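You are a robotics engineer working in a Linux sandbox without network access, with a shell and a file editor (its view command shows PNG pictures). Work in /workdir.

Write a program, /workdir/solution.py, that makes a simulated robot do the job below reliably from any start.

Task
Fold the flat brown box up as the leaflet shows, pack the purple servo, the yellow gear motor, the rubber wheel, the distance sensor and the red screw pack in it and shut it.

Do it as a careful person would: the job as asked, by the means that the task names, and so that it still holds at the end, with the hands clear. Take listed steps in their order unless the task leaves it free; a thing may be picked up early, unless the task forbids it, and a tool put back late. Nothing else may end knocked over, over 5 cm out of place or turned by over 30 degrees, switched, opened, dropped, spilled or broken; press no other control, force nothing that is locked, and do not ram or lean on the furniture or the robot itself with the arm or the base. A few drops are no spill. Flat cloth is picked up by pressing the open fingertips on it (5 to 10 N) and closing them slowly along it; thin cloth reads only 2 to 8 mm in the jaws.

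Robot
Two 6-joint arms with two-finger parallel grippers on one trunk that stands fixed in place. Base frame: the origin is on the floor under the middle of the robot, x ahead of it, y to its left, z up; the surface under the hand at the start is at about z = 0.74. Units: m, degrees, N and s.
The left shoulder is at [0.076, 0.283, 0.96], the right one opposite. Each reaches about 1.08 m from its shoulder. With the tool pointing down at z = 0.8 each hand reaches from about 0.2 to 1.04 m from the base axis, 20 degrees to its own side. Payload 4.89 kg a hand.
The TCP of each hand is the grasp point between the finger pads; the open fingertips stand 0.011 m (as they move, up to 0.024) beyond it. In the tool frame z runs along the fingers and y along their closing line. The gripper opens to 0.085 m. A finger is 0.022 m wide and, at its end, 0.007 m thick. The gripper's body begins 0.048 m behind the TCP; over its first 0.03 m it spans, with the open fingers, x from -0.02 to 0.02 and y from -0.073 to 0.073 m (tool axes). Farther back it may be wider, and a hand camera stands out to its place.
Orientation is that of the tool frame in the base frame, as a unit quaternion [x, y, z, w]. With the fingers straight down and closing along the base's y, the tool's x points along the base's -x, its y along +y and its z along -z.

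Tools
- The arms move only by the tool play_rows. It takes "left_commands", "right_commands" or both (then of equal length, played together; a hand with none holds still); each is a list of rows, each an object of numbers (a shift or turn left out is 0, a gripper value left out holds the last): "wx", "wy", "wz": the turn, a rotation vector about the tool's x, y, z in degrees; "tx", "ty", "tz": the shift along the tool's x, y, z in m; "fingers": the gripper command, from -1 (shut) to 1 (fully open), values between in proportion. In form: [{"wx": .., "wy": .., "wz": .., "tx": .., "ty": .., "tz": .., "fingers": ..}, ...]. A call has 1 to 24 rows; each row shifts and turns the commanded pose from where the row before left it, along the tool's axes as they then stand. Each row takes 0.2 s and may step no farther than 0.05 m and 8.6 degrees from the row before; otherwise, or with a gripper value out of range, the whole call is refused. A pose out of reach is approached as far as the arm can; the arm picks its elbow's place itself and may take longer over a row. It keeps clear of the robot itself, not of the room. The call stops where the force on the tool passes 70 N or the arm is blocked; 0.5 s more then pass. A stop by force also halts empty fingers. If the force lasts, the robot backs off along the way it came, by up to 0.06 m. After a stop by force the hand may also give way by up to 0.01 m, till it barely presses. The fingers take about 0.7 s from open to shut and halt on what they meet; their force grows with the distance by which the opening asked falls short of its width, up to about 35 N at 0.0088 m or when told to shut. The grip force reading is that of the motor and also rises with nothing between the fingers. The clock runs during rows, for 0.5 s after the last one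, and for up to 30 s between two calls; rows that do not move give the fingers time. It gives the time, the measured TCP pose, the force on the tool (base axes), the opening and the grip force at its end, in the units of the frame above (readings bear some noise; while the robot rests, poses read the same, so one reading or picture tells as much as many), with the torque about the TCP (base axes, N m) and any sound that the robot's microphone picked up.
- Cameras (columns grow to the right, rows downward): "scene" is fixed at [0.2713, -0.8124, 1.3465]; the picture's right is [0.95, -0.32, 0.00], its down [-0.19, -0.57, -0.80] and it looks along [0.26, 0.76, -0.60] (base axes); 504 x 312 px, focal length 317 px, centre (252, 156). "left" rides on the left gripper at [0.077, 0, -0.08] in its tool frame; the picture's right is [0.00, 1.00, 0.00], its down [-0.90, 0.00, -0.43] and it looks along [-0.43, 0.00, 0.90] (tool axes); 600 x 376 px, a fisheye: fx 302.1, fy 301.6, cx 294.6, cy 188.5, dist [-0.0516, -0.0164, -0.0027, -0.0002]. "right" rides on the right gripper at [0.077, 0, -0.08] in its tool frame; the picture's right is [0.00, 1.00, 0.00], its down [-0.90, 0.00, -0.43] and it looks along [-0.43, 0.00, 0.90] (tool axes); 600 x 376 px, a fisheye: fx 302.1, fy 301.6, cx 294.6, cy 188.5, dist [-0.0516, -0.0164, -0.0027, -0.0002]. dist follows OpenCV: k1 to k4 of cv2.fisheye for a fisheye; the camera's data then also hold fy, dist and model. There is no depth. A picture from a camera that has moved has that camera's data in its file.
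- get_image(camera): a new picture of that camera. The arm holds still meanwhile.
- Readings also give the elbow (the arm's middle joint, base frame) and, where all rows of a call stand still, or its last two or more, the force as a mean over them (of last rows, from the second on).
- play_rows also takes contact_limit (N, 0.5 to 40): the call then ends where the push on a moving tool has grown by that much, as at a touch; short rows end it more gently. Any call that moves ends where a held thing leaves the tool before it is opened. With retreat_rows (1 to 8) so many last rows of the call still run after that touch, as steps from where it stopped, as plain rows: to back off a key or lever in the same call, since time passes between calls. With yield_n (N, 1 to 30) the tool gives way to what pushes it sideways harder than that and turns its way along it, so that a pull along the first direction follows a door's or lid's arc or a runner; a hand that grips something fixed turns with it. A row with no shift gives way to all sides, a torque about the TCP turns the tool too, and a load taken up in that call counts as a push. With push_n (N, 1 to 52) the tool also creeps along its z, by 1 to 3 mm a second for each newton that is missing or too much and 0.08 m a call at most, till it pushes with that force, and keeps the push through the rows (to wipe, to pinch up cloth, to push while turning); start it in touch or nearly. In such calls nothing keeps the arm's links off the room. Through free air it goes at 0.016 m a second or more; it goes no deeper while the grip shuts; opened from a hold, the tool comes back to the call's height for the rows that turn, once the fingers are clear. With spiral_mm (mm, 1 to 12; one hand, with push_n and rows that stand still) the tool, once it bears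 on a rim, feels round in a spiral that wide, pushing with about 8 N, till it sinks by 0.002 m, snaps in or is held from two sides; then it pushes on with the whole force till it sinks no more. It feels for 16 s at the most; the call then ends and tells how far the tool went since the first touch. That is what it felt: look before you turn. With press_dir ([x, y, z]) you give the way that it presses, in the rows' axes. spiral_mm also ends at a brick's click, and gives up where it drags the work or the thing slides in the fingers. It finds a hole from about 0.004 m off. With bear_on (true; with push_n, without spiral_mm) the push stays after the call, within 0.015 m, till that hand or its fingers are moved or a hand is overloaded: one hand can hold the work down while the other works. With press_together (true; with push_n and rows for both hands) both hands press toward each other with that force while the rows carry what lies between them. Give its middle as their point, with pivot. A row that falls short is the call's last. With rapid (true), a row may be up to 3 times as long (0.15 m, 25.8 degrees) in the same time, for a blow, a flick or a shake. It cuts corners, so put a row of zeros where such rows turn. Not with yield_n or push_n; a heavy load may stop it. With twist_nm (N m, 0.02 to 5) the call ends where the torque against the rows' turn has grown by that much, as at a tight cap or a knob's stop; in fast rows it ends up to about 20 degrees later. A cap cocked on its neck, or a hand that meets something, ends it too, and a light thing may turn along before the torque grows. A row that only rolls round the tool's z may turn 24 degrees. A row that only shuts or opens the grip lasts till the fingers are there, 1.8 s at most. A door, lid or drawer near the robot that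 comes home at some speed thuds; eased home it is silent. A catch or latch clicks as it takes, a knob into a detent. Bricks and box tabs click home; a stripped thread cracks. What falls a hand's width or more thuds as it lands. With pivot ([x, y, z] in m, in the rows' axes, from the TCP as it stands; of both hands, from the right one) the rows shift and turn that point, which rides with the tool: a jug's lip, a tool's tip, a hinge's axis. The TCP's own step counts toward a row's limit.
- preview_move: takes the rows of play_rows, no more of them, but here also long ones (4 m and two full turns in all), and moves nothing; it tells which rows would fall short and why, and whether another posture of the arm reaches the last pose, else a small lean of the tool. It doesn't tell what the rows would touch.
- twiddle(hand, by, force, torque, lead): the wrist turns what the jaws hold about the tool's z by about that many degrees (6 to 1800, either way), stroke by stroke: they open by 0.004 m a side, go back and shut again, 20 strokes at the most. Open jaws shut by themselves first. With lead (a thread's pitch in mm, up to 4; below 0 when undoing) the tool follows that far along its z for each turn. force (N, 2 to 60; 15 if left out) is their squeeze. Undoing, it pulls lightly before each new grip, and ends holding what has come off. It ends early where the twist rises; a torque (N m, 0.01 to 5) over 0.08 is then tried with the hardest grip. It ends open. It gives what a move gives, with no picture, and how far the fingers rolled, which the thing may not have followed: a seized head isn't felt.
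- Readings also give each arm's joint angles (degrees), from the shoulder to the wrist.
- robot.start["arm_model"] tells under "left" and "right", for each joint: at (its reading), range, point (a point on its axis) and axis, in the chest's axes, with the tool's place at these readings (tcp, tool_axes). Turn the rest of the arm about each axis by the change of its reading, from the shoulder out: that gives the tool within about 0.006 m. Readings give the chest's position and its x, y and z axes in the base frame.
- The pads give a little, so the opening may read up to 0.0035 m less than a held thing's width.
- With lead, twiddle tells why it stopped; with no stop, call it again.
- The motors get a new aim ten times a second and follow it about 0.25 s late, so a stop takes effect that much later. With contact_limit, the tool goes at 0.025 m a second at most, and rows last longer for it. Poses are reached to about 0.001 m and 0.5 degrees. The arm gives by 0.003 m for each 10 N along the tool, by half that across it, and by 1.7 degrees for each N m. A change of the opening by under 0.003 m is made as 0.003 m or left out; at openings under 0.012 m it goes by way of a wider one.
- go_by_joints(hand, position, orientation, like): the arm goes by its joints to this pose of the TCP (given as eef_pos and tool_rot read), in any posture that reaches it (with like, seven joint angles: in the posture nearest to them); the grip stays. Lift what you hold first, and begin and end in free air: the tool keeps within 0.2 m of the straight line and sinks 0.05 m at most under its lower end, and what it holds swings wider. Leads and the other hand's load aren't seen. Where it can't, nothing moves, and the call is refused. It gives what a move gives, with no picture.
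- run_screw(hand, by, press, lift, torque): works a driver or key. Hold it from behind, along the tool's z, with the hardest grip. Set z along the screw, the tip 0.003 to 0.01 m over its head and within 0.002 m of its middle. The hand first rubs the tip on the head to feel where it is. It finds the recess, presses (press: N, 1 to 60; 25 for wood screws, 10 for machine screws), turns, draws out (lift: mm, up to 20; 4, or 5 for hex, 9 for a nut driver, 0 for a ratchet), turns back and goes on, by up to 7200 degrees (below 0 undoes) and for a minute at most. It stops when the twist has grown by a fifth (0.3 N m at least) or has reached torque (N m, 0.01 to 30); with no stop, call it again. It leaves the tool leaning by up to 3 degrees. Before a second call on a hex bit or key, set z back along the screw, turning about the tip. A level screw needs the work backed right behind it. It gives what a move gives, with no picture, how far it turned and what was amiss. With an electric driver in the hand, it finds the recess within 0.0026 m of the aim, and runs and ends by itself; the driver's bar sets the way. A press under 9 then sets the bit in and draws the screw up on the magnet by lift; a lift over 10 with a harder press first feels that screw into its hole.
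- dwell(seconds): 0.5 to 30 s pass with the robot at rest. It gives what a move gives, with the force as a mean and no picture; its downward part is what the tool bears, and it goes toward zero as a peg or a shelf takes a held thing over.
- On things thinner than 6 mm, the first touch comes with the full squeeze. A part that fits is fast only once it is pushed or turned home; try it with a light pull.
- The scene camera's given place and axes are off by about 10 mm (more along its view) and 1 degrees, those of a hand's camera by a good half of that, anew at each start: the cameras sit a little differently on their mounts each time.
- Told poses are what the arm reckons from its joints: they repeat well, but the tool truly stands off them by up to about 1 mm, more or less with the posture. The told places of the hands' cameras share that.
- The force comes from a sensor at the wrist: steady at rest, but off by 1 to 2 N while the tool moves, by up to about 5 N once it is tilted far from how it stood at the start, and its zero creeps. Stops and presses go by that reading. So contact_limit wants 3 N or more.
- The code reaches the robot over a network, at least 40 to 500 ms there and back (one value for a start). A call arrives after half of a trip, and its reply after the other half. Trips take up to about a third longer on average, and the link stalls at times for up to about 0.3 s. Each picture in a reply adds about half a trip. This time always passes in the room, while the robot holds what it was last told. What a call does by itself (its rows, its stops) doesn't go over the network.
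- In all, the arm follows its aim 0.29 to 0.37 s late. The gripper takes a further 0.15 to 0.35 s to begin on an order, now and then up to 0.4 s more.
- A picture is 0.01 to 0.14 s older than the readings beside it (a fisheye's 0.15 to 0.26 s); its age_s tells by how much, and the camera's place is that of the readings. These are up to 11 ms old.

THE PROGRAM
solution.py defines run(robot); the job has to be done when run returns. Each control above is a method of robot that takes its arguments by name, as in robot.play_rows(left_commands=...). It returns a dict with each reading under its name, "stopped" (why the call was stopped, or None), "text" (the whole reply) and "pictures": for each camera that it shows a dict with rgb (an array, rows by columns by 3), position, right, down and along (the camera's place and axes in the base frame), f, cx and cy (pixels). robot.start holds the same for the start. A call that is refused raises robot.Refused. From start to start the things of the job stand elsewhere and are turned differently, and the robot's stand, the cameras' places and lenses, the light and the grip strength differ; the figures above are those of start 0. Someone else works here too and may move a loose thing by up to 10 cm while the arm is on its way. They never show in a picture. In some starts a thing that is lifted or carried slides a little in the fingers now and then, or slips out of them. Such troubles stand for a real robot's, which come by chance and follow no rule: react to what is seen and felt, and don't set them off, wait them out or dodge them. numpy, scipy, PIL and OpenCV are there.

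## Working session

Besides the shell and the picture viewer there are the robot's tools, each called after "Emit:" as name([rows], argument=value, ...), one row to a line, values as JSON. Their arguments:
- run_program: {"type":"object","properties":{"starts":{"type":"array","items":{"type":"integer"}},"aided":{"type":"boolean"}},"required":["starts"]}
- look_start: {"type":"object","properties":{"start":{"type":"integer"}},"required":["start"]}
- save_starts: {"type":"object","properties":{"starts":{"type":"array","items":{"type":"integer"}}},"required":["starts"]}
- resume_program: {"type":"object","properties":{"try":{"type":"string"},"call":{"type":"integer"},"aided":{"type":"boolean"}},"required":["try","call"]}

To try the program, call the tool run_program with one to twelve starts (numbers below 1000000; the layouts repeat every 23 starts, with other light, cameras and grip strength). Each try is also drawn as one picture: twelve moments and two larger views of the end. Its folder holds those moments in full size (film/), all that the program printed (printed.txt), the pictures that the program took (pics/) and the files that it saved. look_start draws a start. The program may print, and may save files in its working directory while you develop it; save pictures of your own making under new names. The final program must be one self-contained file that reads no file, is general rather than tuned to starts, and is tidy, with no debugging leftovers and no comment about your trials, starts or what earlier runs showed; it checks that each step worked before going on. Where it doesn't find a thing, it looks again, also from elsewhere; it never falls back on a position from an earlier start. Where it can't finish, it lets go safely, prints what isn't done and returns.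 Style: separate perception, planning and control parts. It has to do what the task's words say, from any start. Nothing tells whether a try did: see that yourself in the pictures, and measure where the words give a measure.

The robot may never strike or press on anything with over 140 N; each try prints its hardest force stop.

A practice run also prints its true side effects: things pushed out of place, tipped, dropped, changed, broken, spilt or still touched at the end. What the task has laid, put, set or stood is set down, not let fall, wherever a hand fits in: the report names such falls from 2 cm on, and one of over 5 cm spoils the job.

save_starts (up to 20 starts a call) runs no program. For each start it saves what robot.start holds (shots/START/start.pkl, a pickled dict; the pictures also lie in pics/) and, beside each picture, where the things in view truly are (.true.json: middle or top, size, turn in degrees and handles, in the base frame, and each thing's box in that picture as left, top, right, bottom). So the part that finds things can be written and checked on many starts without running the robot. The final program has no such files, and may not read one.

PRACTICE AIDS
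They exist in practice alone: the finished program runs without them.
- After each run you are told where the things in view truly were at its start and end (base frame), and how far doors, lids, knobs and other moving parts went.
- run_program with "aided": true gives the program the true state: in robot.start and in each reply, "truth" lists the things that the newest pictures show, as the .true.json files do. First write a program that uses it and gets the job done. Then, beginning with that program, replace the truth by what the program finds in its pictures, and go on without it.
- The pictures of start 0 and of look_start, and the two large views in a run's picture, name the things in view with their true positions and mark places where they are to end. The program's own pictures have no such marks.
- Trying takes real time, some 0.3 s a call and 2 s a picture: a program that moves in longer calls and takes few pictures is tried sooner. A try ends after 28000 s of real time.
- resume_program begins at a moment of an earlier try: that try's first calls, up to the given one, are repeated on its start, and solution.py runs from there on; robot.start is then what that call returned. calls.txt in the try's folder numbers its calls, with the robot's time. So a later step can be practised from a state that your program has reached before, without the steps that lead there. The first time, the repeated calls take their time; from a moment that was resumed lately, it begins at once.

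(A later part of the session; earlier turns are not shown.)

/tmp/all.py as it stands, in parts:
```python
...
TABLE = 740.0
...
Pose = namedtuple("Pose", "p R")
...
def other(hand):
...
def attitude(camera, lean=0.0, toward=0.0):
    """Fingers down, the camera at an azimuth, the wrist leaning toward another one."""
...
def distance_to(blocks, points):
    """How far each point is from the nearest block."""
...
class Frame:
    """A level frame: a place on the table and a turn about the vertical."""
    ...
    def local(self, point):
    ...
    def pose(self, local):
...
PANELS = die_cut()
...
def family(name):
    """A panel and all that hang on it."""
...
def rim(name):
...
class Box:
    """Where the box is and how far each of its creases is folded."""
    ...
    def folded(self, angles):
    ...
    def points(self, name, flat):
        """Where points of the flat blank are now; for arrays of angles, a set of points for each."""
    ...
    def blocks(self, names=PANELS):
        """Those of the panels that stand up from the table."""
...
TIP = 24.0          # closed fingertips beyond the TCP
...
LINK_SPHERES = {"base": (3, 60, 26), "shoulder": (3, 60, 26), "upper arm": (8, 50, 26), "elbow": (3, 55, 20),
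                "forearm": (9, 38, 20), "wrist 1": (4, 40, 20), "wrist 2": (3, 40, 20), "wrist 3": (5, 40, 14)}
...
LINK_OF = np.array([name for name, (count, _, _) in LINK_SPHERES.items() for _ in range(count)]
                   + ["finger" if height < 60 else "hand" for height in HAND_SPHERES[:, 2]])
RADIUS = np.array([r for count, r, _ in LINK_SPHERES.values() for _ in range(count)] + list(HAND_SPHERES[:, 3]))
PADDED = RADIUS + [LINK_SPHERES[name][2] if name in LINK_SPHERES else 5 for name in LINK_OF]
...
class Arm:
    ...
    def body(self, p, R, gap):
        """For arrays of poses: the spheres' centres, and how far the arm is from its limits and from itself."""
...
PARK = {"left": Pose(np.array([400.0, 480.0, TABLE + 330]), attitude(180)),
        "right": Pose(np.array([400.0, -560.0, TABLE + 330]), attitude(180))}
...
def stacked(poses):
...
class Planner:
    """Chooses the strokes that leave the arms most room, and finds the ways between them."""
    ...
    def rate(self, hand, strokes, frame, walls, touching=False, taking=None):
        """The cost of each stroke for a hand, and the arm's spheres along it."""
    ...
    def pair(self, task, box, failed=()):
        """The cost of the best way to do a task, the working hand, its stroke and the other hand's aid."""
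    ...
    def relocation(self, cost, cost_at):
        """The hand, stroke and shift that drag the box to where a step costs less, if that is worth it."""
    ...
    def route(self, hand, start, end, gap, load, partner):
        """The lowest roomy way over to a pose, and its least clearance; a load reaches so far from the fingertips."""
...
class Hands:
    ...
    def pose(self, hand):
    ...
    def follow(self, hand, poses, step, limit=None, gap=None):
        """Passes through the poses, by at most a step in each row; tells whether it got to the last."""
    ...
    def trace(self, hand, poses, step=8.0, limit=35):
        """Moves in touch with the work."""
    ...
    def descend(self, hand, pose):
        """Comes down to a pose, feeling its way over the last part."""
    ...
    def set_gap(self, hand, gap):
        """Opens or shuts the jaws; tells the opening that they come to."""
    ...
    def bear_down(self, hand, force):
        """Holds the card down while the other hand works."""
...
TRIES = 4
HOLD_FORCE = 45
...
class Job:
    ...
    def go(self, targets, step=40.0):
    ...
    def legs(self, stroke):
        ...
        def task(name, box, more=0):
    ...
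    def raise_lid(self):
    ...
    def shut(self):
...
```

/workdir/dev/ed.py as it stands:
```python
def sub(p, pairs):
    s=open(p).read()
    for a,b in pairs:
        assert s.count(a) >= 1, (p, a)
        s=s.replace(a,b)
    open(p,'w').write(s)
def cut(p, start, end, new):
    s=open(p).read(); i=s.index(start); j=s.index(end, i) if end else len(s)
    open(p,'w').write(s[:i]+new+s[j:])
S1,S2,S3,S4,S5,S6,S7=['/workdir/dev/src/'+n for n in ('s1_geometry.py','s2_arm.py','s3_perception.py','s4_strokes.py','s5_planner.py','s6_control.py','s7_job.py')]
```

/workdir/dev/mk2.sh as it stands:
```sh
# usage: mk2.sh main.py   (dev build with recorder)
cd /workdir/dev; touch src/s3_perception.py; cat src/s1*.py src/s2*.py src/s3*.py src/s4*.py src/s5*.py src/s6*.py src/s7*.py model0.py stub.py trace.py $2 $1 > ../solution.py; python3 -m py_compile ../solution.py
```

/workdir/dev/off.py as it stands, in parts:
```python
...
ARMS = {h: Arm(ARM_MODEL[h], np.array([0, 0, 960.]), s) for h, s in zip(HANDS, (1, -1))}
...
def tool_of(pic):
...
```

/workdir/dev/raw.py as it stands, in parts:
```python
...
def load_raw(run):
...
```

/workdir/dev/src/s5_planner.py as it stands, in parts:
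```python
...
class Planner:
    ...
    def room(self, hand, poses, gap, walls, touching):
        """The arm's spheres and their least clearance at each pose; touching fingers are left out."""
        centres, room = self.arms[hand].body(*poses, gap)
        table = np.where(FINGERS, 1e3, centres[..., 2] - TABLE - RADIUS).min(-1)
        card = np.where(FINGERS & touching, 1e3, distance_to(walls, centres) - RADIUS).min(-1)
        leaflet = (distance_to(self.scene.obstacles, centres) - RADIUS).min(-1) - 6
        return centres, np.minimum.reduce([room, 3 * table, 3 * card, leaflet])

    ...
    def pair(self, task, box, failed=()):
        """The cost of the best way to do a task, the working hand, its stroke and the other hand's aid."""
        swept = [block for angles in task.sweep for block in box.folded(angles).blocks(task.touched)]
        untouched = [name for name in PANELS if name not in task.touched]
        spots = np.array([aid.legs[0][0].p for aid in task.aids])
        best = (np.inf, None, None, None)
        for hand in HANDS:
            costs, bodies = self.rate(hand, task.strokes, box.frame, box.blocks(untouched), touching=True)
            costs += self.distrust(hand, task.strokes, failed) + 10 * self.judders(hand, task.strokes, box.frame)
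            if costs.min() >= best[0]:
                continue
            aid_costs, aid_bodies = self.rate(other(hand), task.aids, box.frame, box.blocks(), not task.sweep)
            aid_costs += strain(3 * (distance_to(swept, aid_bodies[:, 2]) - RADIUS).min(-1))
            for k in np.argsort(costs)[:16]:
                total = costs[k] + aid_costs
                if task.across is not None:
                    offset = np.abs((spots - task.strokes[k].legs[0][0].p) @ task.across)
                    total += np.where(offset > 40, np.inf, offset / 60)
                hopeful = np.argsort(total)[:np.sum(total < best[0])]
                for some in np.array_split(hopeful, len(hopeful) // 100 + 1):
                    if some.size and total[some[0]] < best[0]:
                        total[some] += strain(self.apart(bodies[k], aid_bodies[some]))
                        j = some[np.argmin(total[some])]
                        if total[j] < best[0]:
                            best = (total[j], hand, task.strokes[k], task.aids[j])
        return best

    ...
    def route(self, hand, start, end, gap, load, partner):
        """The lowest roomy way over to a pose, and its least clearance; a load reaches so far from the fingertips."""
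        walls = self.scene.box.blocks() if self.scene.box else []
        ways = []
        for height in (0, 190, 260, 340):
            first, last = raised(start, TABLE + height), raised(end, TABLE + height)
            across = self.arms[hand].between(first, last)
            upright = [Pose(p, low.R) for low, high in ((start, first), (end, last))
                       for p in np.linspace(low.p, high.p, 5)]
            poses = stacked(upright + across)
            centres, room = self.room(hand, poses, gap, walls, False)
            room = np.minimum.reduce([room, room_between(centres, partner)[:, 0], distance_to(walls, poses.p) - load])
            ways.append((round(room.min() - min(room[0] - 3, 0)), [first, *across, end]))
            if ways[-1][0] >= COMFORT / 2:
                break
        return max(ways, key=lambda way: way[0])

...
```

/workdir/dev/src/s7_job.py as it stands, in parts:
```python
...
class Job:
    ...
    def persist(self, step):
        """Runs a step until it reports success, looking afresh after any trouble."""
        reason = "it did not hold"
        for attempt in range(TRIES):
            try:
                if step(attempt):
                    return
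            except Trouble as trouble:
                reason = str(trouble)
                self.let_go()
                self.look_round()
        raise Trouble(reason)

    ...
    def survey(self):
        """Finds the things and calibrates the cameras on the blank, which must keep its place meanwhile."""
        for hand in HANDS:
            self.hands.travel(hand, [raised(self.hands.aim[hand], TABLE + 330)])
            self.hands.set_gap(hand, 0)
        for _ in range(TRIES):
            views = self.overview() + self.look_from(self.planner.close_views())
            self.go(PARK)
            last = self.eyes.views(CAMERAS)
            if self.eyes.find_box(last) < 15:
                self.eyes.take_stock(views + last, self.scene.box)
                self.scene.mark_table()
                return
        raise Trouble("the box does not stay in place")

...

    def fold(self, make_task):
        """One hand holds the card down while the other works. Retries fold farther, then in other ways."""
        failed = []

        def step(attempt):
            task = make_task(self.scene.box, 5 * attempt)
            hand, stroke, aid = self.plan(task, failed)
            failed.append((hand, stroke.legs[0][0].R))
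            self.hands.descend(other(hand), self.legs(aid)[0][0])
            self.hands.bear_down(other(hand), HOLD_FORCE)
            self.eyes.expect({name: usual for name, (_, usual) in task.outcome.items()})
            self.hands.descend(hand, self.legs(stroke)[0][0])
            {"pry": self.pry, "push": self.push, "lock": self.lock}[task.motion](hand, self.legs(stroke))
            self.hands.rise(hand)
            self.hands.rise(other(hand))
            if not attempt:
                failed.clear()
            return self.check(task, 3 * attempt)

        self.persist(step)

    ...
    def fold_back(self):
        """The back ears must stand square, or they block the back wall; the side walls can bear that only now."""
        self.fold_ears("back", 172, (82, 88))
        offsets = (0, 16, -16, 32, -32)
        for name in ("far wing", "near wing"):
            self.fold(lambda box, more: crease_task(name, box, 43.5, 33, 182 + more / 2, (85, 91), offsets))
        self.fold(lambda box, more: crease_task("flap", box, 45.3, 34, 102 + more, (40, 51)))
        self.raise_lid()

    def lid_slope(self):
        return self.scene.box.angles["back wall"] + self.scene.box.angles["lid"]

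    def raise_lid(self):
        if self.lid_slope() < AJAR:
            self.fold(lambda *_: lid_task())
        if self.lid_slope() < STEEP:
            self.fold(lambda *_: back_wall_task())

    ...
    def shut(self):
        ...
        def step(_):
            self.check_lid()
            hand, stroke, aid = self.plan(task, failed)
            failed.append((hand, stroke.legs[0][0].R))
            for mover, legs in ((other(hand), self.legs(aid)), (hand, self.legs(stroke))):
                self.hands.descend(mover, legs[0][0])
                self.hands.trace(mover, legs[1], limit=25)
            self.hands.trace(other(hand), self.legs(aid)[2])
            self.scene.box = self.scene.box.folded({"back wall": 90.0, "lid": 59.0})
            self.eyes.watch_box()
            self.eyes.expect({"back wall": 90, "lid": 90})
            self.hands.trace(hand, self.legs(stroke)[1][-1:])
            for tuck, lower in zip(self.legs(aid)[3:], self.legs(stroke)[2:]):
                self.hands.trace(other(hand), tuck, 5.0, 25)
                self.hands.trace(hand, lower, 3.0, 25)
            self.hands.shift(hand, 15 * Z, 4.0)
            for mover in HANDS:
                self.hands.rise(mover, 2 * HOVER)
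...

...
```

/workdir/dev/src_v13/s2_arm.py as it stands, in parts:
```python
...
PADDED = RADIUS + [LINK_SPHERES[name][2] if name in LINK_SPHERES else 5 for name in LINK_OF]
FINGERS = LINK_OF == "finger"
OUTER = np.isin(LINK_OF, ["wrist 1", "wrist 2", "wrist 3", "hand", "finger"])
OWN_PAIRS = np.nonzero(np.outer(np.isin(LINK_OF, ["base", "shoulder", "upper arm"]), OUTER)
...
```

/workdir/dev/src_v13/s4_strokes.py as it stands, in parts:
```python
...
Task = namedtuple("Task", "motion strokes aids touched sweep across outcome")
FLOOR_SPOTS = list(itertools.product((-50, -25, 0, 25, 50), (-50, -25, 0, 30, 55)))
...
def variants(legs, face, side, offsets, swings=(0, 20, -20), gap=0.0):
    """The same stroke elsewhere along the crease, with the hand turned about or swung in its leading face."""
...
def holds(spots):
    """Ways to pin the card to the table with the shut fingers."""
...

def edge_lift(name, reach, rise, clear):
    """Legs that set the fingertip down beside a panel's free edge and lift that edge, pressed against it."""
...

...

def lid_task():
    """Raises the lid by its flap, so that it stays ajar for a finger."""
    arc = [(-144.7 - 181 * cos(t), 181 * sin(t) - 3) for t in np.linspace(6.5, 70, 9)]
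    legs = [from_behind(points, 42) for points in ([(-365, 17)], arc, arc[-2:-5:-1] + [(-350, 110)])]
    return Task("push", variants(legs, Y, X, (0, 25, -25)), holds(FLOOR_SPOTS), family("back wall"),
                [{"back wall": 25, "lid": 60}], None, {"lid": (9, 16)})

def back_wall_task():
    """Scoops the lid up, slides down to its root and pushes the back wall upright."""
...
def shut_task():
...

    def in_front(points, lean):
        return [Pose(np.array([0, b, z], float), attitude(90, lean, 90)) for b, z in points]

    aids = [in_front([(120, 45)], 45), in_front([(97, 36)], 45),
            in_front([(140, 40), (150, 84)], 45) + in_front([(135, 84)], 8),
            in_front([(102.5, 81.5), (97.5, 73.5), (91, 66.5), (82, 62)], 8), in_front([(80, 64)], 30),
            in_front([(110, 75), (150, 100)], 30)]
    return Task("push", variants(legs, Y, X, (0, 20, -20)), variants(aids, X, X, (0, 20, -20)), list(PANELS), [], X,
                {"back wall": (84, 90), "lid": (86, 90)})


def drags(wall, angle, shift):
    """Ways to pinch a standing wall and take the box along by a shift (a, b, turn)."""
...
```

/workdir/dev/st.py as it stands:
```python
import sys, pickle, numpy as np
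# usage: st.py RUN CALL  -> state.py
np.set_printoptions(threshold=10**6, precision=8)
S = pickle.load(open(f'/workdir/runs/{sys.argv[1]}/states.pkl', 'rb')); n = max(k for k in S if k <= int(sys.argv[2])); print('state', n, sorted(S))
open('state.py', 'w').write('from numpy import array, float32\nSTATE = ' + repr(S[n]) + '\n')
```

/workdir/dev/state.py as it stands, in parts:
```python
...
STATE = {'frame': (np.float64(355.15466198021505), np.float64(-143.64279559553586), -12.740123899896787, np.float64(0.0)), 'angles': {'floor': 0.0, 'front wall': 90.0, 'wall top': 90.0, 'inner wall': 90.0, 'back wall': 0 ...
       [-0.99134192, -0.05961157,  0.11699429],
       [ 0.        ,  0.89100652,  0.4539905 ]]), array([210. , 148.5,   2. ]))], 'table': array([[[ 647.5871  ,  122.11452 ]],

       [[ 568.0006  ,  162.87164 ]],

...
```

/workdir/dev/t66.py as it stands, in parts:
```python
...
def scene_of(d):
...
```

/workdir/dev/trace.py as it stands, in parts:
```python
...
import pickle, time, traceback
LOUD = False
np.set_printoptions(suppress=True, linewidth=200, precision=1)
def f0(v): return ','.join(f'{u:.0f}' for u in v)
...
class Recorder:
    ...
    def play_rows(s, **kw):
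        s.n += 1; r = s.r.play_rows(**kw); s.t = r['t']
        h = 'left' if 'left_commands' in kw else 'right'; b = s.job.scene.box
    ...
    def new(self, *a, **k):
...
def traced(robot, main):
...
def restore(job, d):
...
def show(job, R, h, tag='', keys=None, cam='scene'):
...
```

```bash
cd /workdir/dev; cat > t68.py <<'EOF'
from t66 import *
from raw import load_raw
L = load_raw('089_start372'); S2 = pickle.load(open('/tmp/S372.pkl', 'rb'))
S = pickle.load(open('../runs/090_start372/states.pkl', 'rb')); d = dict(S[438])
tool = {l['n']: tool_of(l['reply']['pictures'][l['camera']]) for l in L if l['camera'] != 'scene'}
def dense(a, b, n=12):
    rv = Rotation.from_matrix(a.R.T @ b.R).as_rotvec(); ta, tb = (p.p - TIP * p.R[:, 2] for p in (a, b)); out = []
    for s in np.linspace(0, 1, n):
        R = a.R @ cv2.Rodrigues(rv * s)[0]; out.append(Pose(ta + s * (tb - ta) + TIP * R[:, 2], R))
    return out
for nxt, h, a, b, gap, load in ((459, 'right', tool[447], tool[452], 0, 0), (459, 'right', tool[452], tool[461], 36, 28), (476, 'right', tool[467], tool[470], 45, 0), (476, 'right', tool[470], tool[478], 22, 28), (494, 'right', tool[483], PARK['right'], 31, 0), (513, 'left', tool[502], PARK['left'], 50, 0), (513, 'right', PARK['right'], tool[507], 31, 0), (513, 'right', tool[507], tool[515], 20, 28), (531, 'right', tool[521], PARK['right'], 29, 0)):
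    _, f, A, rig = S2[nxt]; d['frame'] = f; d['angles'] = A
    s = scene_of(d); pl = Planner(ARMS, s); pl.room = types.MethodType(old_room, pl)
    partner = ARMS[other(h)].body(*stacked([PARK[other(h)]]), 0)[0]
    room, way = pl.route(h, a, b, gap, load, partner)
    P = stacked([p for u, v in itertools.pairwise([a, *way]) for p in dense(u, v)])
    C = ARMS[h].body(*P, gap)[0]; D = distance_to(s.box.blocks(family('back wall')), C) - RADIUS; i, j = np.unravel_index(D.argmin(), D.shape)
    print(nxt, h, 'room', room, 'top', round(way[0].p[2] - TABLE), f'dense {D.min():.0f}', LINK_OF[j], j, s.box.frame.local(P.p[i]))
print(s.box.frame.local(s.box.points('flap', rim('flap'))).max(0))
EOF
export OMP_NUM_THREADS=1; python3 t68.py; P=../runs/089_start372/pics; python3 - <<'EOF'
from PIL import Image
P='/workdir/runs/089_start372/pics/'
W=Image.new('RGB',(1600,800))
for k,n in enumerate((445,459,476,494,513,531,544)):
    W.paste(Image.open(P+f'{n}_scene.png').crop((260,60,393,193)).resize((400,400),Image.LANCZOS),(k%4*400,k//4*400))
W.save('/tmp/m.png')
EOF
```

```text
459 right room 36 top 260 dense 29 finger 47 [   3.47 -236.15  165.  ]
459 right room 27 top 129 dense 57 finger 47 [ 43.47 -45.8   99.14]
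476 right room 25 top 130 dense 68 finger 47 [ 45.25 -47.1  129.61]
476 right room 22 top 130 dense 119 forearm 20 [252.98 212.25 130.29]
494 right room 36 top 190 dense 35 finger 52 [ -69.04 -164.82  250.  ]
513 left room 33 top 130 dense 72 finger 47 [-30.07 -35.33 129.84]
513 right room 16 top 330 dense 10 finger 52 [   3.58 -165.29  229.31]
513 right room 22 top 128 dense 67 hand 41 [ -1.13  12.9  100.51]
531 right room 37 top 190 dense 26 finger 52 [ -90.26 -168.97  246.78]
[  77.   -189.05  222.06]
```

View /tmp/m.png

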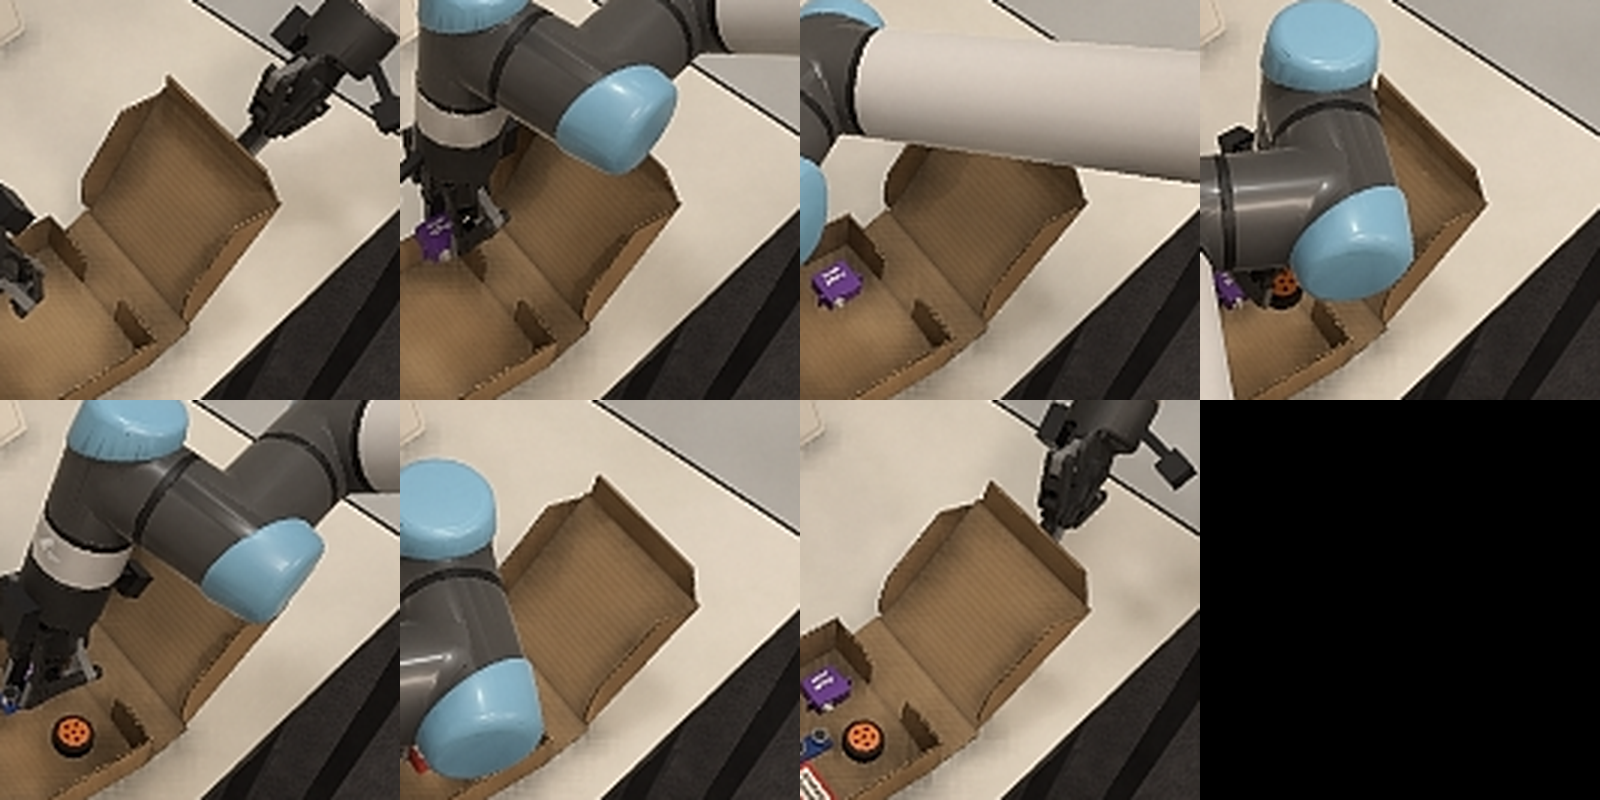

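```bash
cd /workdir/dev; cat > t69.py <<'EOF'
exec(open('t68.py').read().split('for nxt')[0])
_, f, A, rig = S2[531]; d['frame'] = f
true = Box(Frame(*f), {**A, 'flap': 50})
for dz in (0, 50, 95, 99):
    p = Pose(tool[515].p - dz * Z, tool[515].R); C = ARMS['right'].body(*p, 25)[0]; D = distance_to(true.blocks(family('back wall')), C) - RADIUS
    print(dz, [(str(LINK_OF[j]), int(j), round(D[j]), true.frame.local(C[j]).round().tolist()) for j in np.argsort(D)[:2]])
for flap in (0, 21, 42, 60, 80, 100):
  for gap in (0, 29):
    d['angles'] = {**A, 'flap': flap}; s = scene_of(d); pl = Planner(ARMS, s); pl.room = types.MethodType(old_room, pl); h = 'right'; a = tool[521]
    partner = ARMS[other(h)].body(*stacked([PARK[other(h)]]), 0)[0]
    room, way = pl.route(h, a, PARK[h], gap, 0, partner)
    P = stacked([p for u, v in itertools.pairwise([a, *way]) for p in dense(u, v)])
    C = ARMS[h].body(*P, gap)[0]; D = distance_to(true.blocks(family('back wall')), C) - RADIUS; i, j = np.unravel_index(D.argmin(), D.shape)
    print(flap, gap, 'room', room, 'top', round(way[0].p[2] - TABLE), f'dense {D.min():.0f}', LINK_OF[j], j, s.box.frame.local(P.p[i]))
EOF
export OMP_NUM_THREADS=1; python3 t69.py; python3 - <<'EOF'
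import pickle, glob
for f in sorted(glob.glob('/workdir/runs/0[789]*/states.pkl')):
    S = pickle.load(open(f, 'rb')); ks = [k for k in sorted(S) if 28 <= S[k]['angles']['back wall'] < 60]
    if ks: print(f.split('/')[3][-3:], *(int(S[ks[0]]['angles'][n]) for n in ('back wall', 'lid', 'flap', 'far wing', 'near wing')), end=' | ')
EOF
python3 mont.py 3 1 12 ../runs/089_start372/pics/{515_right,521_right,525_left}.png
```

```text
0 [('hand', 41, 66, [-19.0, -96.0, 196.0]), ('hand', 42, 69, [13.0, -97.0, 196.0])]
50 [('wrist 1', 27, 39, [-67.0, -194.0, 299.0]), ('wrist 1', 28, 43, [-78.0, -157.0, 299.0])]
95 [('wrist 1', 27, -5, [-67.0, -194.0, 254.0]), ('wrist 1', 28, 3, [-78.0, -157.0, 254.0])]
99 [('wrist 1', 27, -9, [-67.0, -194.0, 250.0]), ('wrist 1', 28, -1, [-78.0, -157.0, 250.0])]
0 0 room 15 top 131 dense 5 finger 52 [ -91.03 -170.54  212.16]
0 29 room 15 top 131 dense -7 finger 52 [ -91.03 -170.54  212.16]
21 0 room 15 top 131 dense 5 finger 52 [ -91.03 -170.54  212.16]
21 29 room 14 top 131 dense -7 finger 52 [ -91.03 -170.54  212.16]
42 0 room 15 top 131 dense 5 finger 52 [ -91.03 -170.54  212.16]
42 29 room 37 top 190 dense 26 finger 52 [ -88.74 -165.84  245.8 ]
60 0 room 15 top 131 dense 5 finger 52 [ -91.03 -170.54  212.16]
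60 29 room 33 top 190 dense 26 finger 52 [ -88.74 -165.84  245.8 ]
80 0 room 15 top 131 dense 5 finger 52 [ -91.03 -170.54  212.16]
80 29 room 39 top 190 dense 26 finger 52 [ -88.74 -165.84  245.8 ]
100 0 room 15 top 131 dense 5 finger 52 [ -91.03 -170.54  212.16]
100 29 room 15 top 131 dense -7 finger 52 [ -91.03 -170.54  212.16]
240 34 28 18 87 85 | 303 34 30 33 89 87 | 312 33 31 19 89 85 | 313 33 31 45 91 87 | 314 34 32 30 86 86 | 315 35 29 48 88 87 | 316 36 34 45 87 88 | 317 34 31 43 88 88 | 318 34 33 45 88 85 | 319 37 28 47 88 88 | 320 33 31 21 88 88 | 321 32 31 22 86 86 | 322 32 30 41 86 85 | 303 34 30 33 89 87 | 303 34 30 33 89 87 | 348 35 31 43 90 90 | 349 35 30 40 86 91 | 350 34 31 47 87 85 | 351 30 25 46 89 92 | 352 33 30 20 87 88 | 353 35 30 46 88 87 | 354 34 29 44 87 89 | 355 32 24 57 88 71 | 356 36 31 52 87 87 | 357 33 32 44 89 84 | 359 36 29 46 85 90 | 347 34 29 44 90 89 | 358 34 29 45 89 89 | 360 33 35 40 87 86 | 361 35 35 44 88 89 | 362 37 36 46 91 85 | 363 36 29 46 87 90 | 364 32 30 32 89 84 | 365 35 29 49 90 86 | 366 33 30 13 88 86 | 368 35 27 50 88 90 | 364 36 27 47 90 92 | 372 35 29 21 91 88 | 
```

View /tmp/m.png

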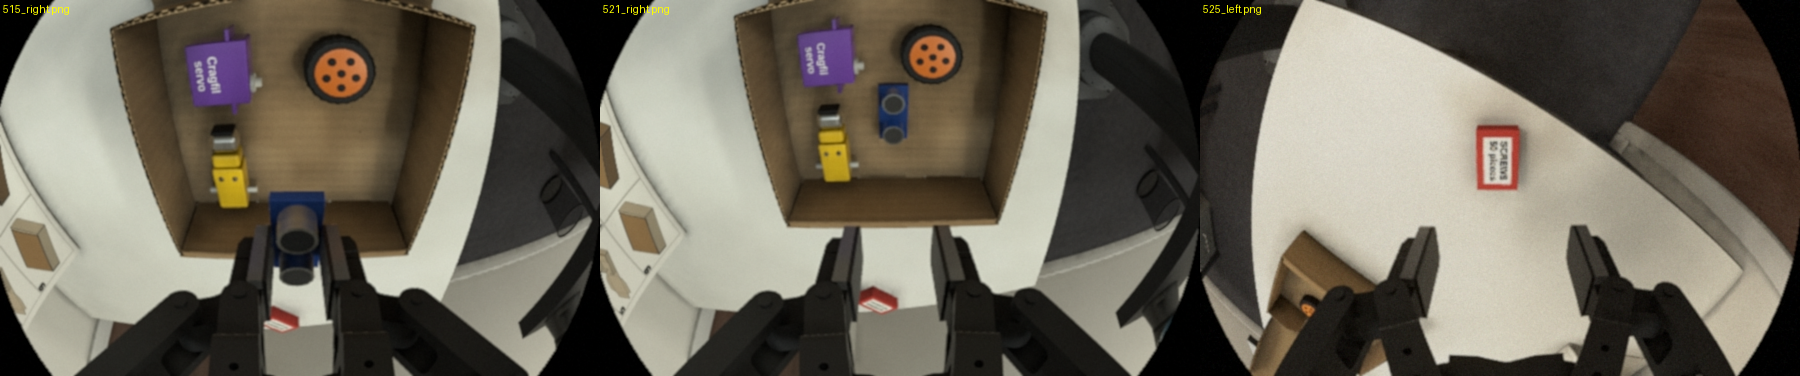

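```bash
cd /workdir/dev; cat > e71.py <<'EOF'
from ed import *
sub(S2, [('''FINGERS = LINK_OF == "finger"
''', '''BULK = np.where(np.isin(LINK_OF, list(LINK_SPHERES)), PADDED, RADIUS)   # only the hand may come close to card
FINGERS = LINK_OF == "finger"
''')])
sub(S5, [('distance_to(walls, centres) - RADIUS).min(-1)', 'distance_to(walls, centres) - BULK).min(-1)'),
('''            ways.append((round(room.min() - min(room[0] - 3, 0)), [first, *across, end]))
''', '''            # Thin card can hide between the poses of the crossing, so it gets a wide berth there.
            berth = 0.4 * (distance_to(walls, centres[len(upright):]) - RADIUS).min()
            ways.append((round(min(room.min() - min(room[0] - 3, 0), berth)), [first, *across, end]))
''')])
EOF
python3 e71.py; export OMP_NUM_THREADS=1; sed -i 's/; pl.room = types.MethodType(old_room, pl)//' t68.py t69.py; python3 t68.py; python3 t69.py | tail -12; python3 t66.py
```

```text
459 right room 15 top 260 dense 29 finger 47 [   3.47 -236.15  165.  ]
459 right room 20 top 129 dense 57 finger 47 [ 43.47 -45.8   99.14]
476 right room 25 top 130 dense 68 finger 47 [ 45.25 -47.1  129.61]
476 right room 19 top 130 dense 119 forearm 20 [252.98 212.25 130.29]
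494 right room 14 top 190 dense 35 finger 52 [ -69.04 -164.82  250.  ]
513 left room 33 top 130 dense 72 finger 47 [-30.07 -35.33 129.84]
513 right room 8 top 330 dense 40 finger 52 [   6.88 -161.25  259.29]
513 right room 22 top 128 dense 67 hand 41 [ -1.13  12.9  100.51]
531 right room 27 top 260 dense 66 finger 52 [ -90.26 -168.97  288.39]
[  77.   -189.05  222.06]
0 0 room 18 top 190 dense 30 finger 52 [ -87.22 -162.7   244.82]
0 29 room 15 top 190 dense 26 finger 52 [ -88.74 -165.84  245.8 ]
21 0 room 15 top 190 dense 30 finger 52 [ -87.22 -162.7   244.82]
21 29 room 13 top 190 dense 26 finger 52 [ -88.74 -165.84  245.8 ]
42 0 room 13 top 190 dense 30 finger 52 [ -87.22 -162.7   244.82]
42 29 room 27 top 260 dense 67 hand 42 [ -1.84  12.86 130.57]
60 0 room 29 top 260 dense 67 hand 42 [ -1.84  12.86 130.57]
60 29 room 28 top 260 dense 67 hand 42 [ -1.84  12.86 130.57]
80 0 room 15 top 190 dense 30 finger 52 [ -87.22 -162.7   244.82]
80 29 room 15 top 190 dense 26 finger 52 [ -88.74 -165.84  245.8 ]
100 0 room 20 top 190 dense 30 finger 52 [ -87.22 -162.7   244.82]
100 29 room 18 top 190 dense 26 finger 52 [ -88.74 -165.84  245.8 ]
071_start240 shut 2.6 2.6
074_start303 shut 2.0 2.0 servo 2.0right -> 3.1right
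074_start312 shut 2.0 2.0 sensor 0.0right -> 0.4left
074_start313 shut 1.6 1.6
074_start314 shut 2.0 2.0
074_start315 shut 2.0 2.0
074_start316 shut 2.0 2.0
074_start317 shut 1.6 1.6
074_start318 shut 2.0 2.0 motor 1.9right -> 2.3left
074_start319 shut 2.0 2.0 motor 1.9right -> 2.3left
074_start320 shut 1.6 1.6
074_start321 shut 1.6 1.6
074_start322 shut 2.0 2.0
075_start303 shut 2.0 2.0
076_start303 shut 2.0 2.0
080_start348 shut 2.0 2.0
080_start349 shut 2.0 2.0 servo 2.0right -> 3.1left
080_start350 shut 2.0 2.0
080_start351 shut 2.6 2.6
080_start352 shut 2.0 2.0
080_start353 shut 2.0 2.0
080_start354 shut 1.9 1.9
080_start355 shut 2.0 2.0
080_start356 shut 2.0 2.0 sensor 0.0right -> 0.4left
080_start357 shut 2.0 2.0 servo 2.0right -> 2.4left
080_start359 shut 1.6 1.6
081_start347 shut 1.6 1.6
081_start358 shut 2.0 2.0
081_start360 shut 2.0 2.0
081_start361 shut 2.0 2.0
081_start362 shut 2.0 2.0
081_start363 shut 1.6 1.6
081_start364 shut 2.0 2.0
081_start365 shut 2.0 2.0
081_start366 shut 1.6 1.6
081_start368 shut 2.0 2.0
083_start364 shut 2.4 2.4
090_start372 shut 2.0 2.0
```

```bash
cd /workdir/dev; python3 st.py 090_start372 531; cat > m_x.py <<'EOF'
def main(job, R):
    global LOUD; LOUD = True
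    restore(job, STATE)
    F = job.scene.box.frame; H = job.hands
    at = lambda b, z: F.pose(Pose(np.array([0., b, z]), attitude(90)))
    job.go({**PARK, 'right': at(-70, 150)}); H.set_gap('right', 0)
    H.follow('right', [at(-130, 130), at(-215, 95), at(-240, 40), at(-245, 14), at(-245, 40), at(-100, 150)], 10.0)
    H.aim['right'] = H.pose('right')
    show(job, R, 'right')
    job.shut()
    show(job, R, 'right')
def run(robot): traced(robot, main)
EOF
sh mk2.sh m_x.py state.py
```

```text
state 531 [33, 58, 81, 147, 167, 186, 205, 228, 252, 284, 305, 325, 349, 373, 397, 417, 438, 458, 475, 493, 512, 531, 562]
```

Emit:
resume_program(try="090_start372", call=531, aided=true)

```text
start 372: the program ran to its end; ended at 2805 s after 1096 calls; force stops 1, the hardest at 70 N; side effects: none; picture: runs/091_start372/film.png
truly, at the start (base frame, m): flat brown box middle [0.739, -0.155, 0.741], turned 168.0 degrees; purple servo middle [0.604, 0.093, 0.75], turned -44.0 degrees; flat brown box inside top [0.738, -0.157, 0.743], turned 168.0 degrees; yellow gear motor middle [0.983, -0.015, 0.749], turned 12.0 degrees; rubber wheel middle [0.709, 0.099, 0.749], turned -69.0 degrees; distance sensor middle [0.938, -0.116, 0.749], turned -22.0 degrees; red screw pack middle [0.782, 0.117, 0.749], turned -59.0 degrees; flat brown box back wall middle [0.714, -0.266, 0.741], turned to -0.0 degrees (shut 90.0, open 0.0); flat brown box lid middle [0.691, -0.371, 0.741], turned to 0.0 degrees (shut 90.0, open 0.0); flat brown box right back ear middle [0.604, -0.241, 0.741], turned to 0.0 degrees (shut 90.0, open 0.0); flat brown box right lid wing middle [0.59, -0.352, 0.741], turned to 0.0 degrees (shut 90.0, open 0.0); flat brown box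 left back ear middle [0.825, -0.289, 0.741], turned to 0.0 degrees (shut 90.0, open 0.0); flat brown box left lid wing middle [0.791, -0.396, 0.741], turned to 0.0 degrees (shut 90.0, open 0.0); flat brown box right side middle [0.628, -0.131, 0.741], turned to -0.0 degrees (shut 90.0, open 0.0); flat brown box lid flap middle [0.669, -0.472, 0.741], turned to 0.0 degrees (shut 90.0, open 0.0); flat brown box left side middle [0.849, -0.179, 0.741], turned to -0.0 degrees (shut 90.0, open 0.0)
truly, at the end (base frame, m): flat brown box middle [0.704, -0.103, 0.741], turned 179.0 degrees; purple servo middle [0.742, -0.135, 0.753], turned 87.0 degrees; flat brown box inside top [0.704, -0.105, 0.743], turned 179.0 degrees; yellow gear motor middle [0.751, -0.065, 0.752], turned -95.0 degrees; rubber wheel middle [0.673, -0.126, 0.752], turned -160.0 degrees; distance sensor middle [0.702, -0.079, 0.752], turned -91.0 degrees; red screw pack middle [0.663, -0.049, 0.752], turned -3.0 degrees; flat brown box right lid wing middle [0.618, -0.304, 0.81], turned to 89.7 degrees (shut 90.0, open 0.0); flat brown box lid flap middle [0.698, -0.388, 0.852], turned to 51.3 degrees (shut 90.0, open 0.0); flat brown box lid middle [0.7, -0.313, 0.791], turned to 19.9 degrees (shut 90.0, open 0.0); flat brown box right back ear middle [0.645, -0.188, 0.768], turned to 85.6 degrees (shut 90.0, open 0.0); flat brown box left lid wing middle [0.781, -0.308, 0.81], turned to 91.0 degrees (shut 90.0, open 0.0); flat brown box wall top middle [0.706, -0.02, 0.794], turned to 94.6 degrees (shut 90.0, open 0.0); flat brown box right side middle [0.618, -0.101, 0.768], turned to 90.0 degrees (shut 90.0, open 0.0); flat brown box back wall middle [0.702, -0.216, 0.746], turned to 9.6 degrees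 (shut 90.0, open 0.0); flat brown box front wall middle [0.706, -0.017, 0.768], turned to 89.5 degrees (shut 90.0, open 0.0)
truly, parts that move: flat brown box back wall turns from 90 (shut) to 0 (open) degrees: -0 at the start, -0.2 to 90 on the way, 9.6 at the end; flat brown box lid turns from 90 (shut) to 0 (open) degrees: 0 at the start, -0.2 to 51.6 on the way, 19.9 at the end; flat brown box right back ear turns from 90 (shut) to 0 (open) degrees: 0 at the start, -73.4 to 167.2 on the way, 85.6 at the end; flat brown box right lid wing turns from 90 (shut) to 0 (open) degrees: 0 at the start, 0 to 172 on the way, 89.7 at the end; flat brown box left back ear turns from 90 (shut) to 0 (open) degrees: 0 at the start, -36.4 to 170 on the way, 87.1 at the end; flat brown box left lid wing turns from 90 (shut) to 0 (open) degrees: 0 at the start, 0 to 172 on the way, 91 at the end; flat brown box right side turns from 90 (shut) to 0 (open) degrees: -0 at the start, -0 to 160.5 on the way, 90 at the end; flat brown box lid flap turns from 90 (shut) to 0 (open) degrees: 0 at the start, 0 to 101 on the way, 51.3 at the end
e box does not stay in place
#226 drag left -25,-0,0
#239 drag left -25,-0,0
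#252 drag left 80,0,0
#265 drag left -25,-0,0
#265 TROUBLE the box does not stay in place
#274 TROUBLE the box does not stay in place
#308 drag left -25,-0,0
#322 drag left -25,0,0
#335 drag left 80,0,0
#348 drag left -25,-0,0
#348 TROUBLE the box does not stay in place
#371 drag left -25,-0,0
#385 drag left -25,-0,0
#398 drag left 80,0,0
#411 drag left -25,0,0
#411 TROUBLE the box does not stay in place
#434 drag left -25,0,0
#447 drag left -25,0,0
#460 drag left -25,0,0
#473 drag left 80,-0,0
#473 TROUBLE the box does not stay in place
#496 drag left -50,0,0
#509 drag left 67,-24,0
#522 drag left -50,-0,0
#535 drag left -50,-40,0
#535 TROUBLE the box does not stay in place
#544 TROUBLE the box does not stay in place
#578 drag left 65,-1,-2
#591 drag left -50,-0,0
#604 drag left 80,0,0
#617 drag left -50,-0,0
#617 TROUBLE the box does not stay in place
#640 drag left -0,80,0
#654 drag left 80,-40,0
#668 drag left -50,-0,0
#682 drag left -50,-0,0
#682 TROUBLE the box does not stay in place
#705 drag left 80,-0,0
#718 drag left -50,-0,0
#731 drag left -50,-0,0
#744 drag left 80,-0,0
#744 TROUBLE the box does not stay in place
#767 drag left -50,0,0
#780 drag left 80,-40,0
#794 drag left -50,0,0
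#807 drag left -50,0,0
#807 TROUBLE the box does not stay in place
#816 TROUBLE the box does not stay in place
#850 drag left 67,-1,2
#864 drag left -50,0,0
#877 drag left -1,-71,-1
#890 drag left -50,-0,0
#890 TROUBLE the box does not stay in place
#913 drag left -6,-67,-1
#927 drag left 62,16,-0
#940 drag left -50,-0,0
#953 drag left -25,-0,-10
#953 TROUBLE the box does not stay in place
#976 drag left 64,-30,-1
#990 drag left -50,0,0
#1003 drag left 0,80,0
#1016 drag left 64,-10,-2
#1016 TROUBLE the box does not stay in place
#1039 drag left -28,5,-1
#1052 drag left -50,0,0
#1065 drag left 80,-0,0
#1078 drag left -50,0,0
#1078 TROUBLE the box does not stay in place
#1087 TROUBLE the box does not stay in place
#1096 TROUBLE the box does not stay in place
Traceback (most recent call last):
  File "solution.py", line 2010, in traced
    try: main(job, R)
         ~~~~^^^^^^^^
  File "solution.py", line 2185, in main
    job.shut()
    ~~~~~~~~^^
  File "solution.py", line 1886, in shut
    self.persist(step)
    ~~~~~~~~~~~~^^^^^^
  File "solution.py", line 1580, in persist
    raise Trouble(reason)
<run_path>.Trouble: the box does not stay in place

calls 1096 sim 2805s real 1956s cpu 427s
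```

```bash
cd /workdir/dev; cat > e72.py <<'EOF'
from ed import *
sub(S4, [('''def lid_task():
''', '''def in_front(points, lean):
    return [Pose(np.array([0, b, z], float), attitude(90, lean, 90)) for b, z in points]


def stops(*then):
    """Ways to keep the box from sliding with the fingertips before its front wall, and any legs after that."""
    return variants([in_front([(120, 45)], 45), in_front([(97, 36)], 45), *then], X, X, (0, 20, -20))


def lid_task(aids):
'''), ('''variants(legs, Y, X, (0, 25, -25)), holds(FLOOR_SPOTS), family("back wall"),''', '''variants(legs, Y, X, (0, 25, -25)), aids, family("back wall"),'''),
('def back_wall_task():', 'def back_wall_task(aids):')])
cut(S4, '''
    def in_front(points, lean):''', '''def drags(''', '''    aids = stops(in_front([(140, 40), (150, 84)], 45) + in_front([(135, 84)], 8),
                 in_front([(102.5, 81.5), (97.5, 73.5), (91, 66.5), (82, 62)], 8), in_front([(80, 64)], 30),
                 in_front([(110, 75), (150, 100)], 30))
    return Task("push", variants(legs, Y, X, (0, 20, -20)), aids, list(PANELS), [], X,
                {"back wall": (84, 90), "lid": (86, 90)})


''')
sub(S4, [('''def edge_lift(''', '''def is_hold(aid):
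    return len(aid.legs) == 1


def edge_lift(''')])
sub(S5, [('''            aid_costs, aid_bodies = self.rate(other(hand), task.aids, box.frame, box.blocks(), not task.sweep)
''', '''            aid_costs, aid_bodies = self.rate(other(hand), task.aids, box.frame, box.blocks(), not is_hold(task.aids[0]))
''')])
sub(S7, [('''        for _ in range(TRIES):
            cost, hand, stroke, aid = self.planner.pair(task, self.scene.box, failed)
            drag = self.planner.relocation(cost, lambda box: self.planner.pair(task, box, failed)[0])
            if drag:
''', '''        for attempt in range(TRIES):
            cost, hand, stroke, aid = self.planner.pair(task, self.scene.box, failed)
            if (attempt < 2 or hand is None) and (
                    drag := self.planner.relocation(cost, lambda box: self.planner.pair(task, box, failed)[0])):
'''), ('''    def fold(self, make_task):
        """One hand holds the card down while''', '''    def steady(self, hand, aid):
        self.hands.descend(hand, self.legs(aid)[0][0])
        if is_hold(aid):
            self.hands.bear_down(hand, HOLD_FORCE)
        else:
            self.hands.trace(hand, self.legs(aid)[1], limit=25)

    def fold(self, make_task):
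        """One hand steadies the box while'''), ('''            self.hands.descend(other(hand), self.legs(aid)[0][0])
            self.hands.bear_down(other(hand), HOLD_FORCE)
''', '''            self.steady(other(hand), aid)
'''), ('''        self.raise_lid()

    def lid_slope''', '''        self.raise_lid(holds(FLOOR_SPOTS))

    def lid_slope'''), ('def raise_lid(self):', 'def raise_lid(self, aids):'), ('lid_task())', 'lid_task(aids))'), ('back_wall_task())', 'back_wall_task(aids))'),
('        self.raise_lid()\n', '        self.raise_lid(stops())\n'),
('''            for mover, legs in ((other(hand), self.legs(aid)), (hand, self.legs(stroke))):
                self.hands.descend(mover, legs[0][0])
                self.hands.trace(mover, legs[1], limit=25)
''', '''            self.steady(other(hand), aid)
            self.hands.descend(hand, self.legs(stroke)[0][0])
            self.hands.trace(hand, self.legs(stroke)[1], limit=25)
''')])
EOF
python3 e72.py; grep -n "def shut_task" -A22 src/s4_strokes.py; awk 'length>120{print FILENAME":"FNR}' src/*.py
cat > t70.py <<'EOF'
from t66 import *
for f in sorted(glob.glob('../runs/0[789]*/states.pkl'))[::2]:
    S = pickle.load(open(f, 'rb')); ks = [k for k in sorted(S) if 28 <= S[k]['angles']['back wall'] < 60]
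    if not ks: continue
    s = scene_of(S[ks[-1]]); pl = Planner(ARMS, s); s.box = s.box.folded({'back wall': 0, 'lid': 4})
    a = pl.pair(lid_task(stops()), s.box); s.box = s.box.folded({'back wall': 10, 'lid': 20}); b = pl.pair(back_wall_task(stops()), s.box)
    print(f.split('/')[2][-3:], f'{a[0]:.1f} {b[0]:.1f}', end=' | ')
EOF
export OMP_NUM_THREADS=1; python3 t70.py
```

```text
191:def shut_task():
192-    """One hand brings the back wall and the lid over; the other stops the box, then tucks the flap in."""
193-    wall = [behind_lid(angle, 0, -13, lean) for angle, lean in ((28, 50), (45, 42), (60, 35), (75, 25), (88, 10))]
194-    roll = [over_crease(*state) for state in ((0, 20), (-10, 20), (-20, 20), (-30, 20), (-34, 10), (-36, 0))]
195-    lid = [behind_lid(80, 75, radius, lean) for radius, lean in ((25, -25), (45, -5), (65, 10))]
196-    lower = [[behind_lid(90, angle, 59, 10)] for angle in (72, 84, 93)]
197-    legs = [from_behind([(-235, 30)], 50), from_behind([(-160, 16)], 50) + wall + roll + lid, *lower]
198-    aids = stops(in_front([(140, 40), (150, 84)], 45) + in_front([(135, 84)], 8),
199-                 in_front([(102.5, 81.5), (97.5, 73.5), (91, 66.5), (82, 62)], 8), in_front([(80, 64)], 30),
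200-                 in_front([(110, 75), (150, 100)], 30))
201-    return Task("push", variants(legs, Y, X, (0, 20, -20)), aids, list(PANELS), [], X,
202-                {"back wall": (84, 90), "lid": (86, 90)})
203-
204-
205-def drags(wall, angle, shift):
206-    """Ways to pinch a standing wall and take the box along by a shift (a, b, turn)."""
207-    panel = PANELS[wall]
208-    out = heading(panel.out)
209-    overhang = 28 * cos(angle) / sin(angle) - CARD * (wall == "front wall")
210-    pinch = Pose(np.array([*panel.hinge, 28.0]) + overhang * out, attitude(panel.out + 90, 90 - angle, panel.out))
211-    strokes = variants([[pinch]], Y, heading(panel.out + 90), (0,), gap=40.0)
212-    steps = [(s * np.array([*shift[:2], 0]), turn(Z, s * shift[2])) for s in np.linspace(0, 1, 7)[1:]]
213-    return [Stroke(cost, [[entry], [Pose(by + R @ entry.p, R @ entry.R) for by, R in steps]], gap)
src/s5_planner.py:91
312 0.0 0.0 | 314 0.0 0.0 | 316 0.3 1.0 | 318 0.0 0.0 | 320 0.0 0.0 | 322 0.0 0.0 | 303 0.0 0.0 | 348 0.0 0.0 | 350 0.0 0.0 | 352 0.0 0.0 | 354 0.0 0.0 | 356 0.0 0.0 | 359 0.0 0.0 | 358 0.0 0.0 | 361 1.0 1.0 | 363 1.0 1.0 | 365 0.0 0.3 | 364 1.3 1.4 | 
```

```bash
cd /workdir/dev; python3 - <<'EOF'
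from ed import *
sub(S5, [('''            aid_costs, aid_bodies = self.rate(other(hand), task.aids, box.frame, box.blocks(), not is_hold(task.aids[0]))
''', '''            aid_costs, aid_bodies = self.rate(other(hand), task.aids, box.frame, box.blocks(), stopping)
'''), ('''        spots = np.array([aid.legs[0][0].p for aid in task.aids])
''', '''        spots, stopping = np.array([aid.legs[0][0].p for aid in task.aids]), not is_hold(task.aids[0])
''')])
sub('trace.py', [("        s.n += 1; r = s.r.play_rows(**kw)", "        assert s.n < MAX_CALLS\n        s.n += 1; r = s.r.play_rows(**kw)"), ('LOUD = False\n', 'LOUD = False; MAX_CALLS = 1000\n')])
sub('m_x.py', [('global LOUD; LOUD = True', 'global LOUD, MAX_CALLS; LOUD = True; MAX_CALLS = 150')])
EOF
awk 'length>120{print FILENAME":"FNR}' src/*.py; sh mk2.sh m_x.py state.py; head -12 ../runs/091_start372/printed.txt
```

```text
 -0.8,-101.0,149.8 F -0,-0,-0 g0.0/26N fbe=88 nbe=87 bw=2 l=14 fw=91 nw=90 fs=89 ns=89 wt=82
#33 drag left -25,0,0
#47 drag left 59,-9,-3
#60 drag left -25,-0,0
#73 drag left -25,0,0
#73 TROUBLE the box does not stay in place
#97 drag left 72,-7,-1
#110 drag left -25,0,0
#124 drag left -25,-0,0
#138 drag left -25,0,0
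#138 TROUBLE the box does not stay in place
#161 drag left 0,80,0
```

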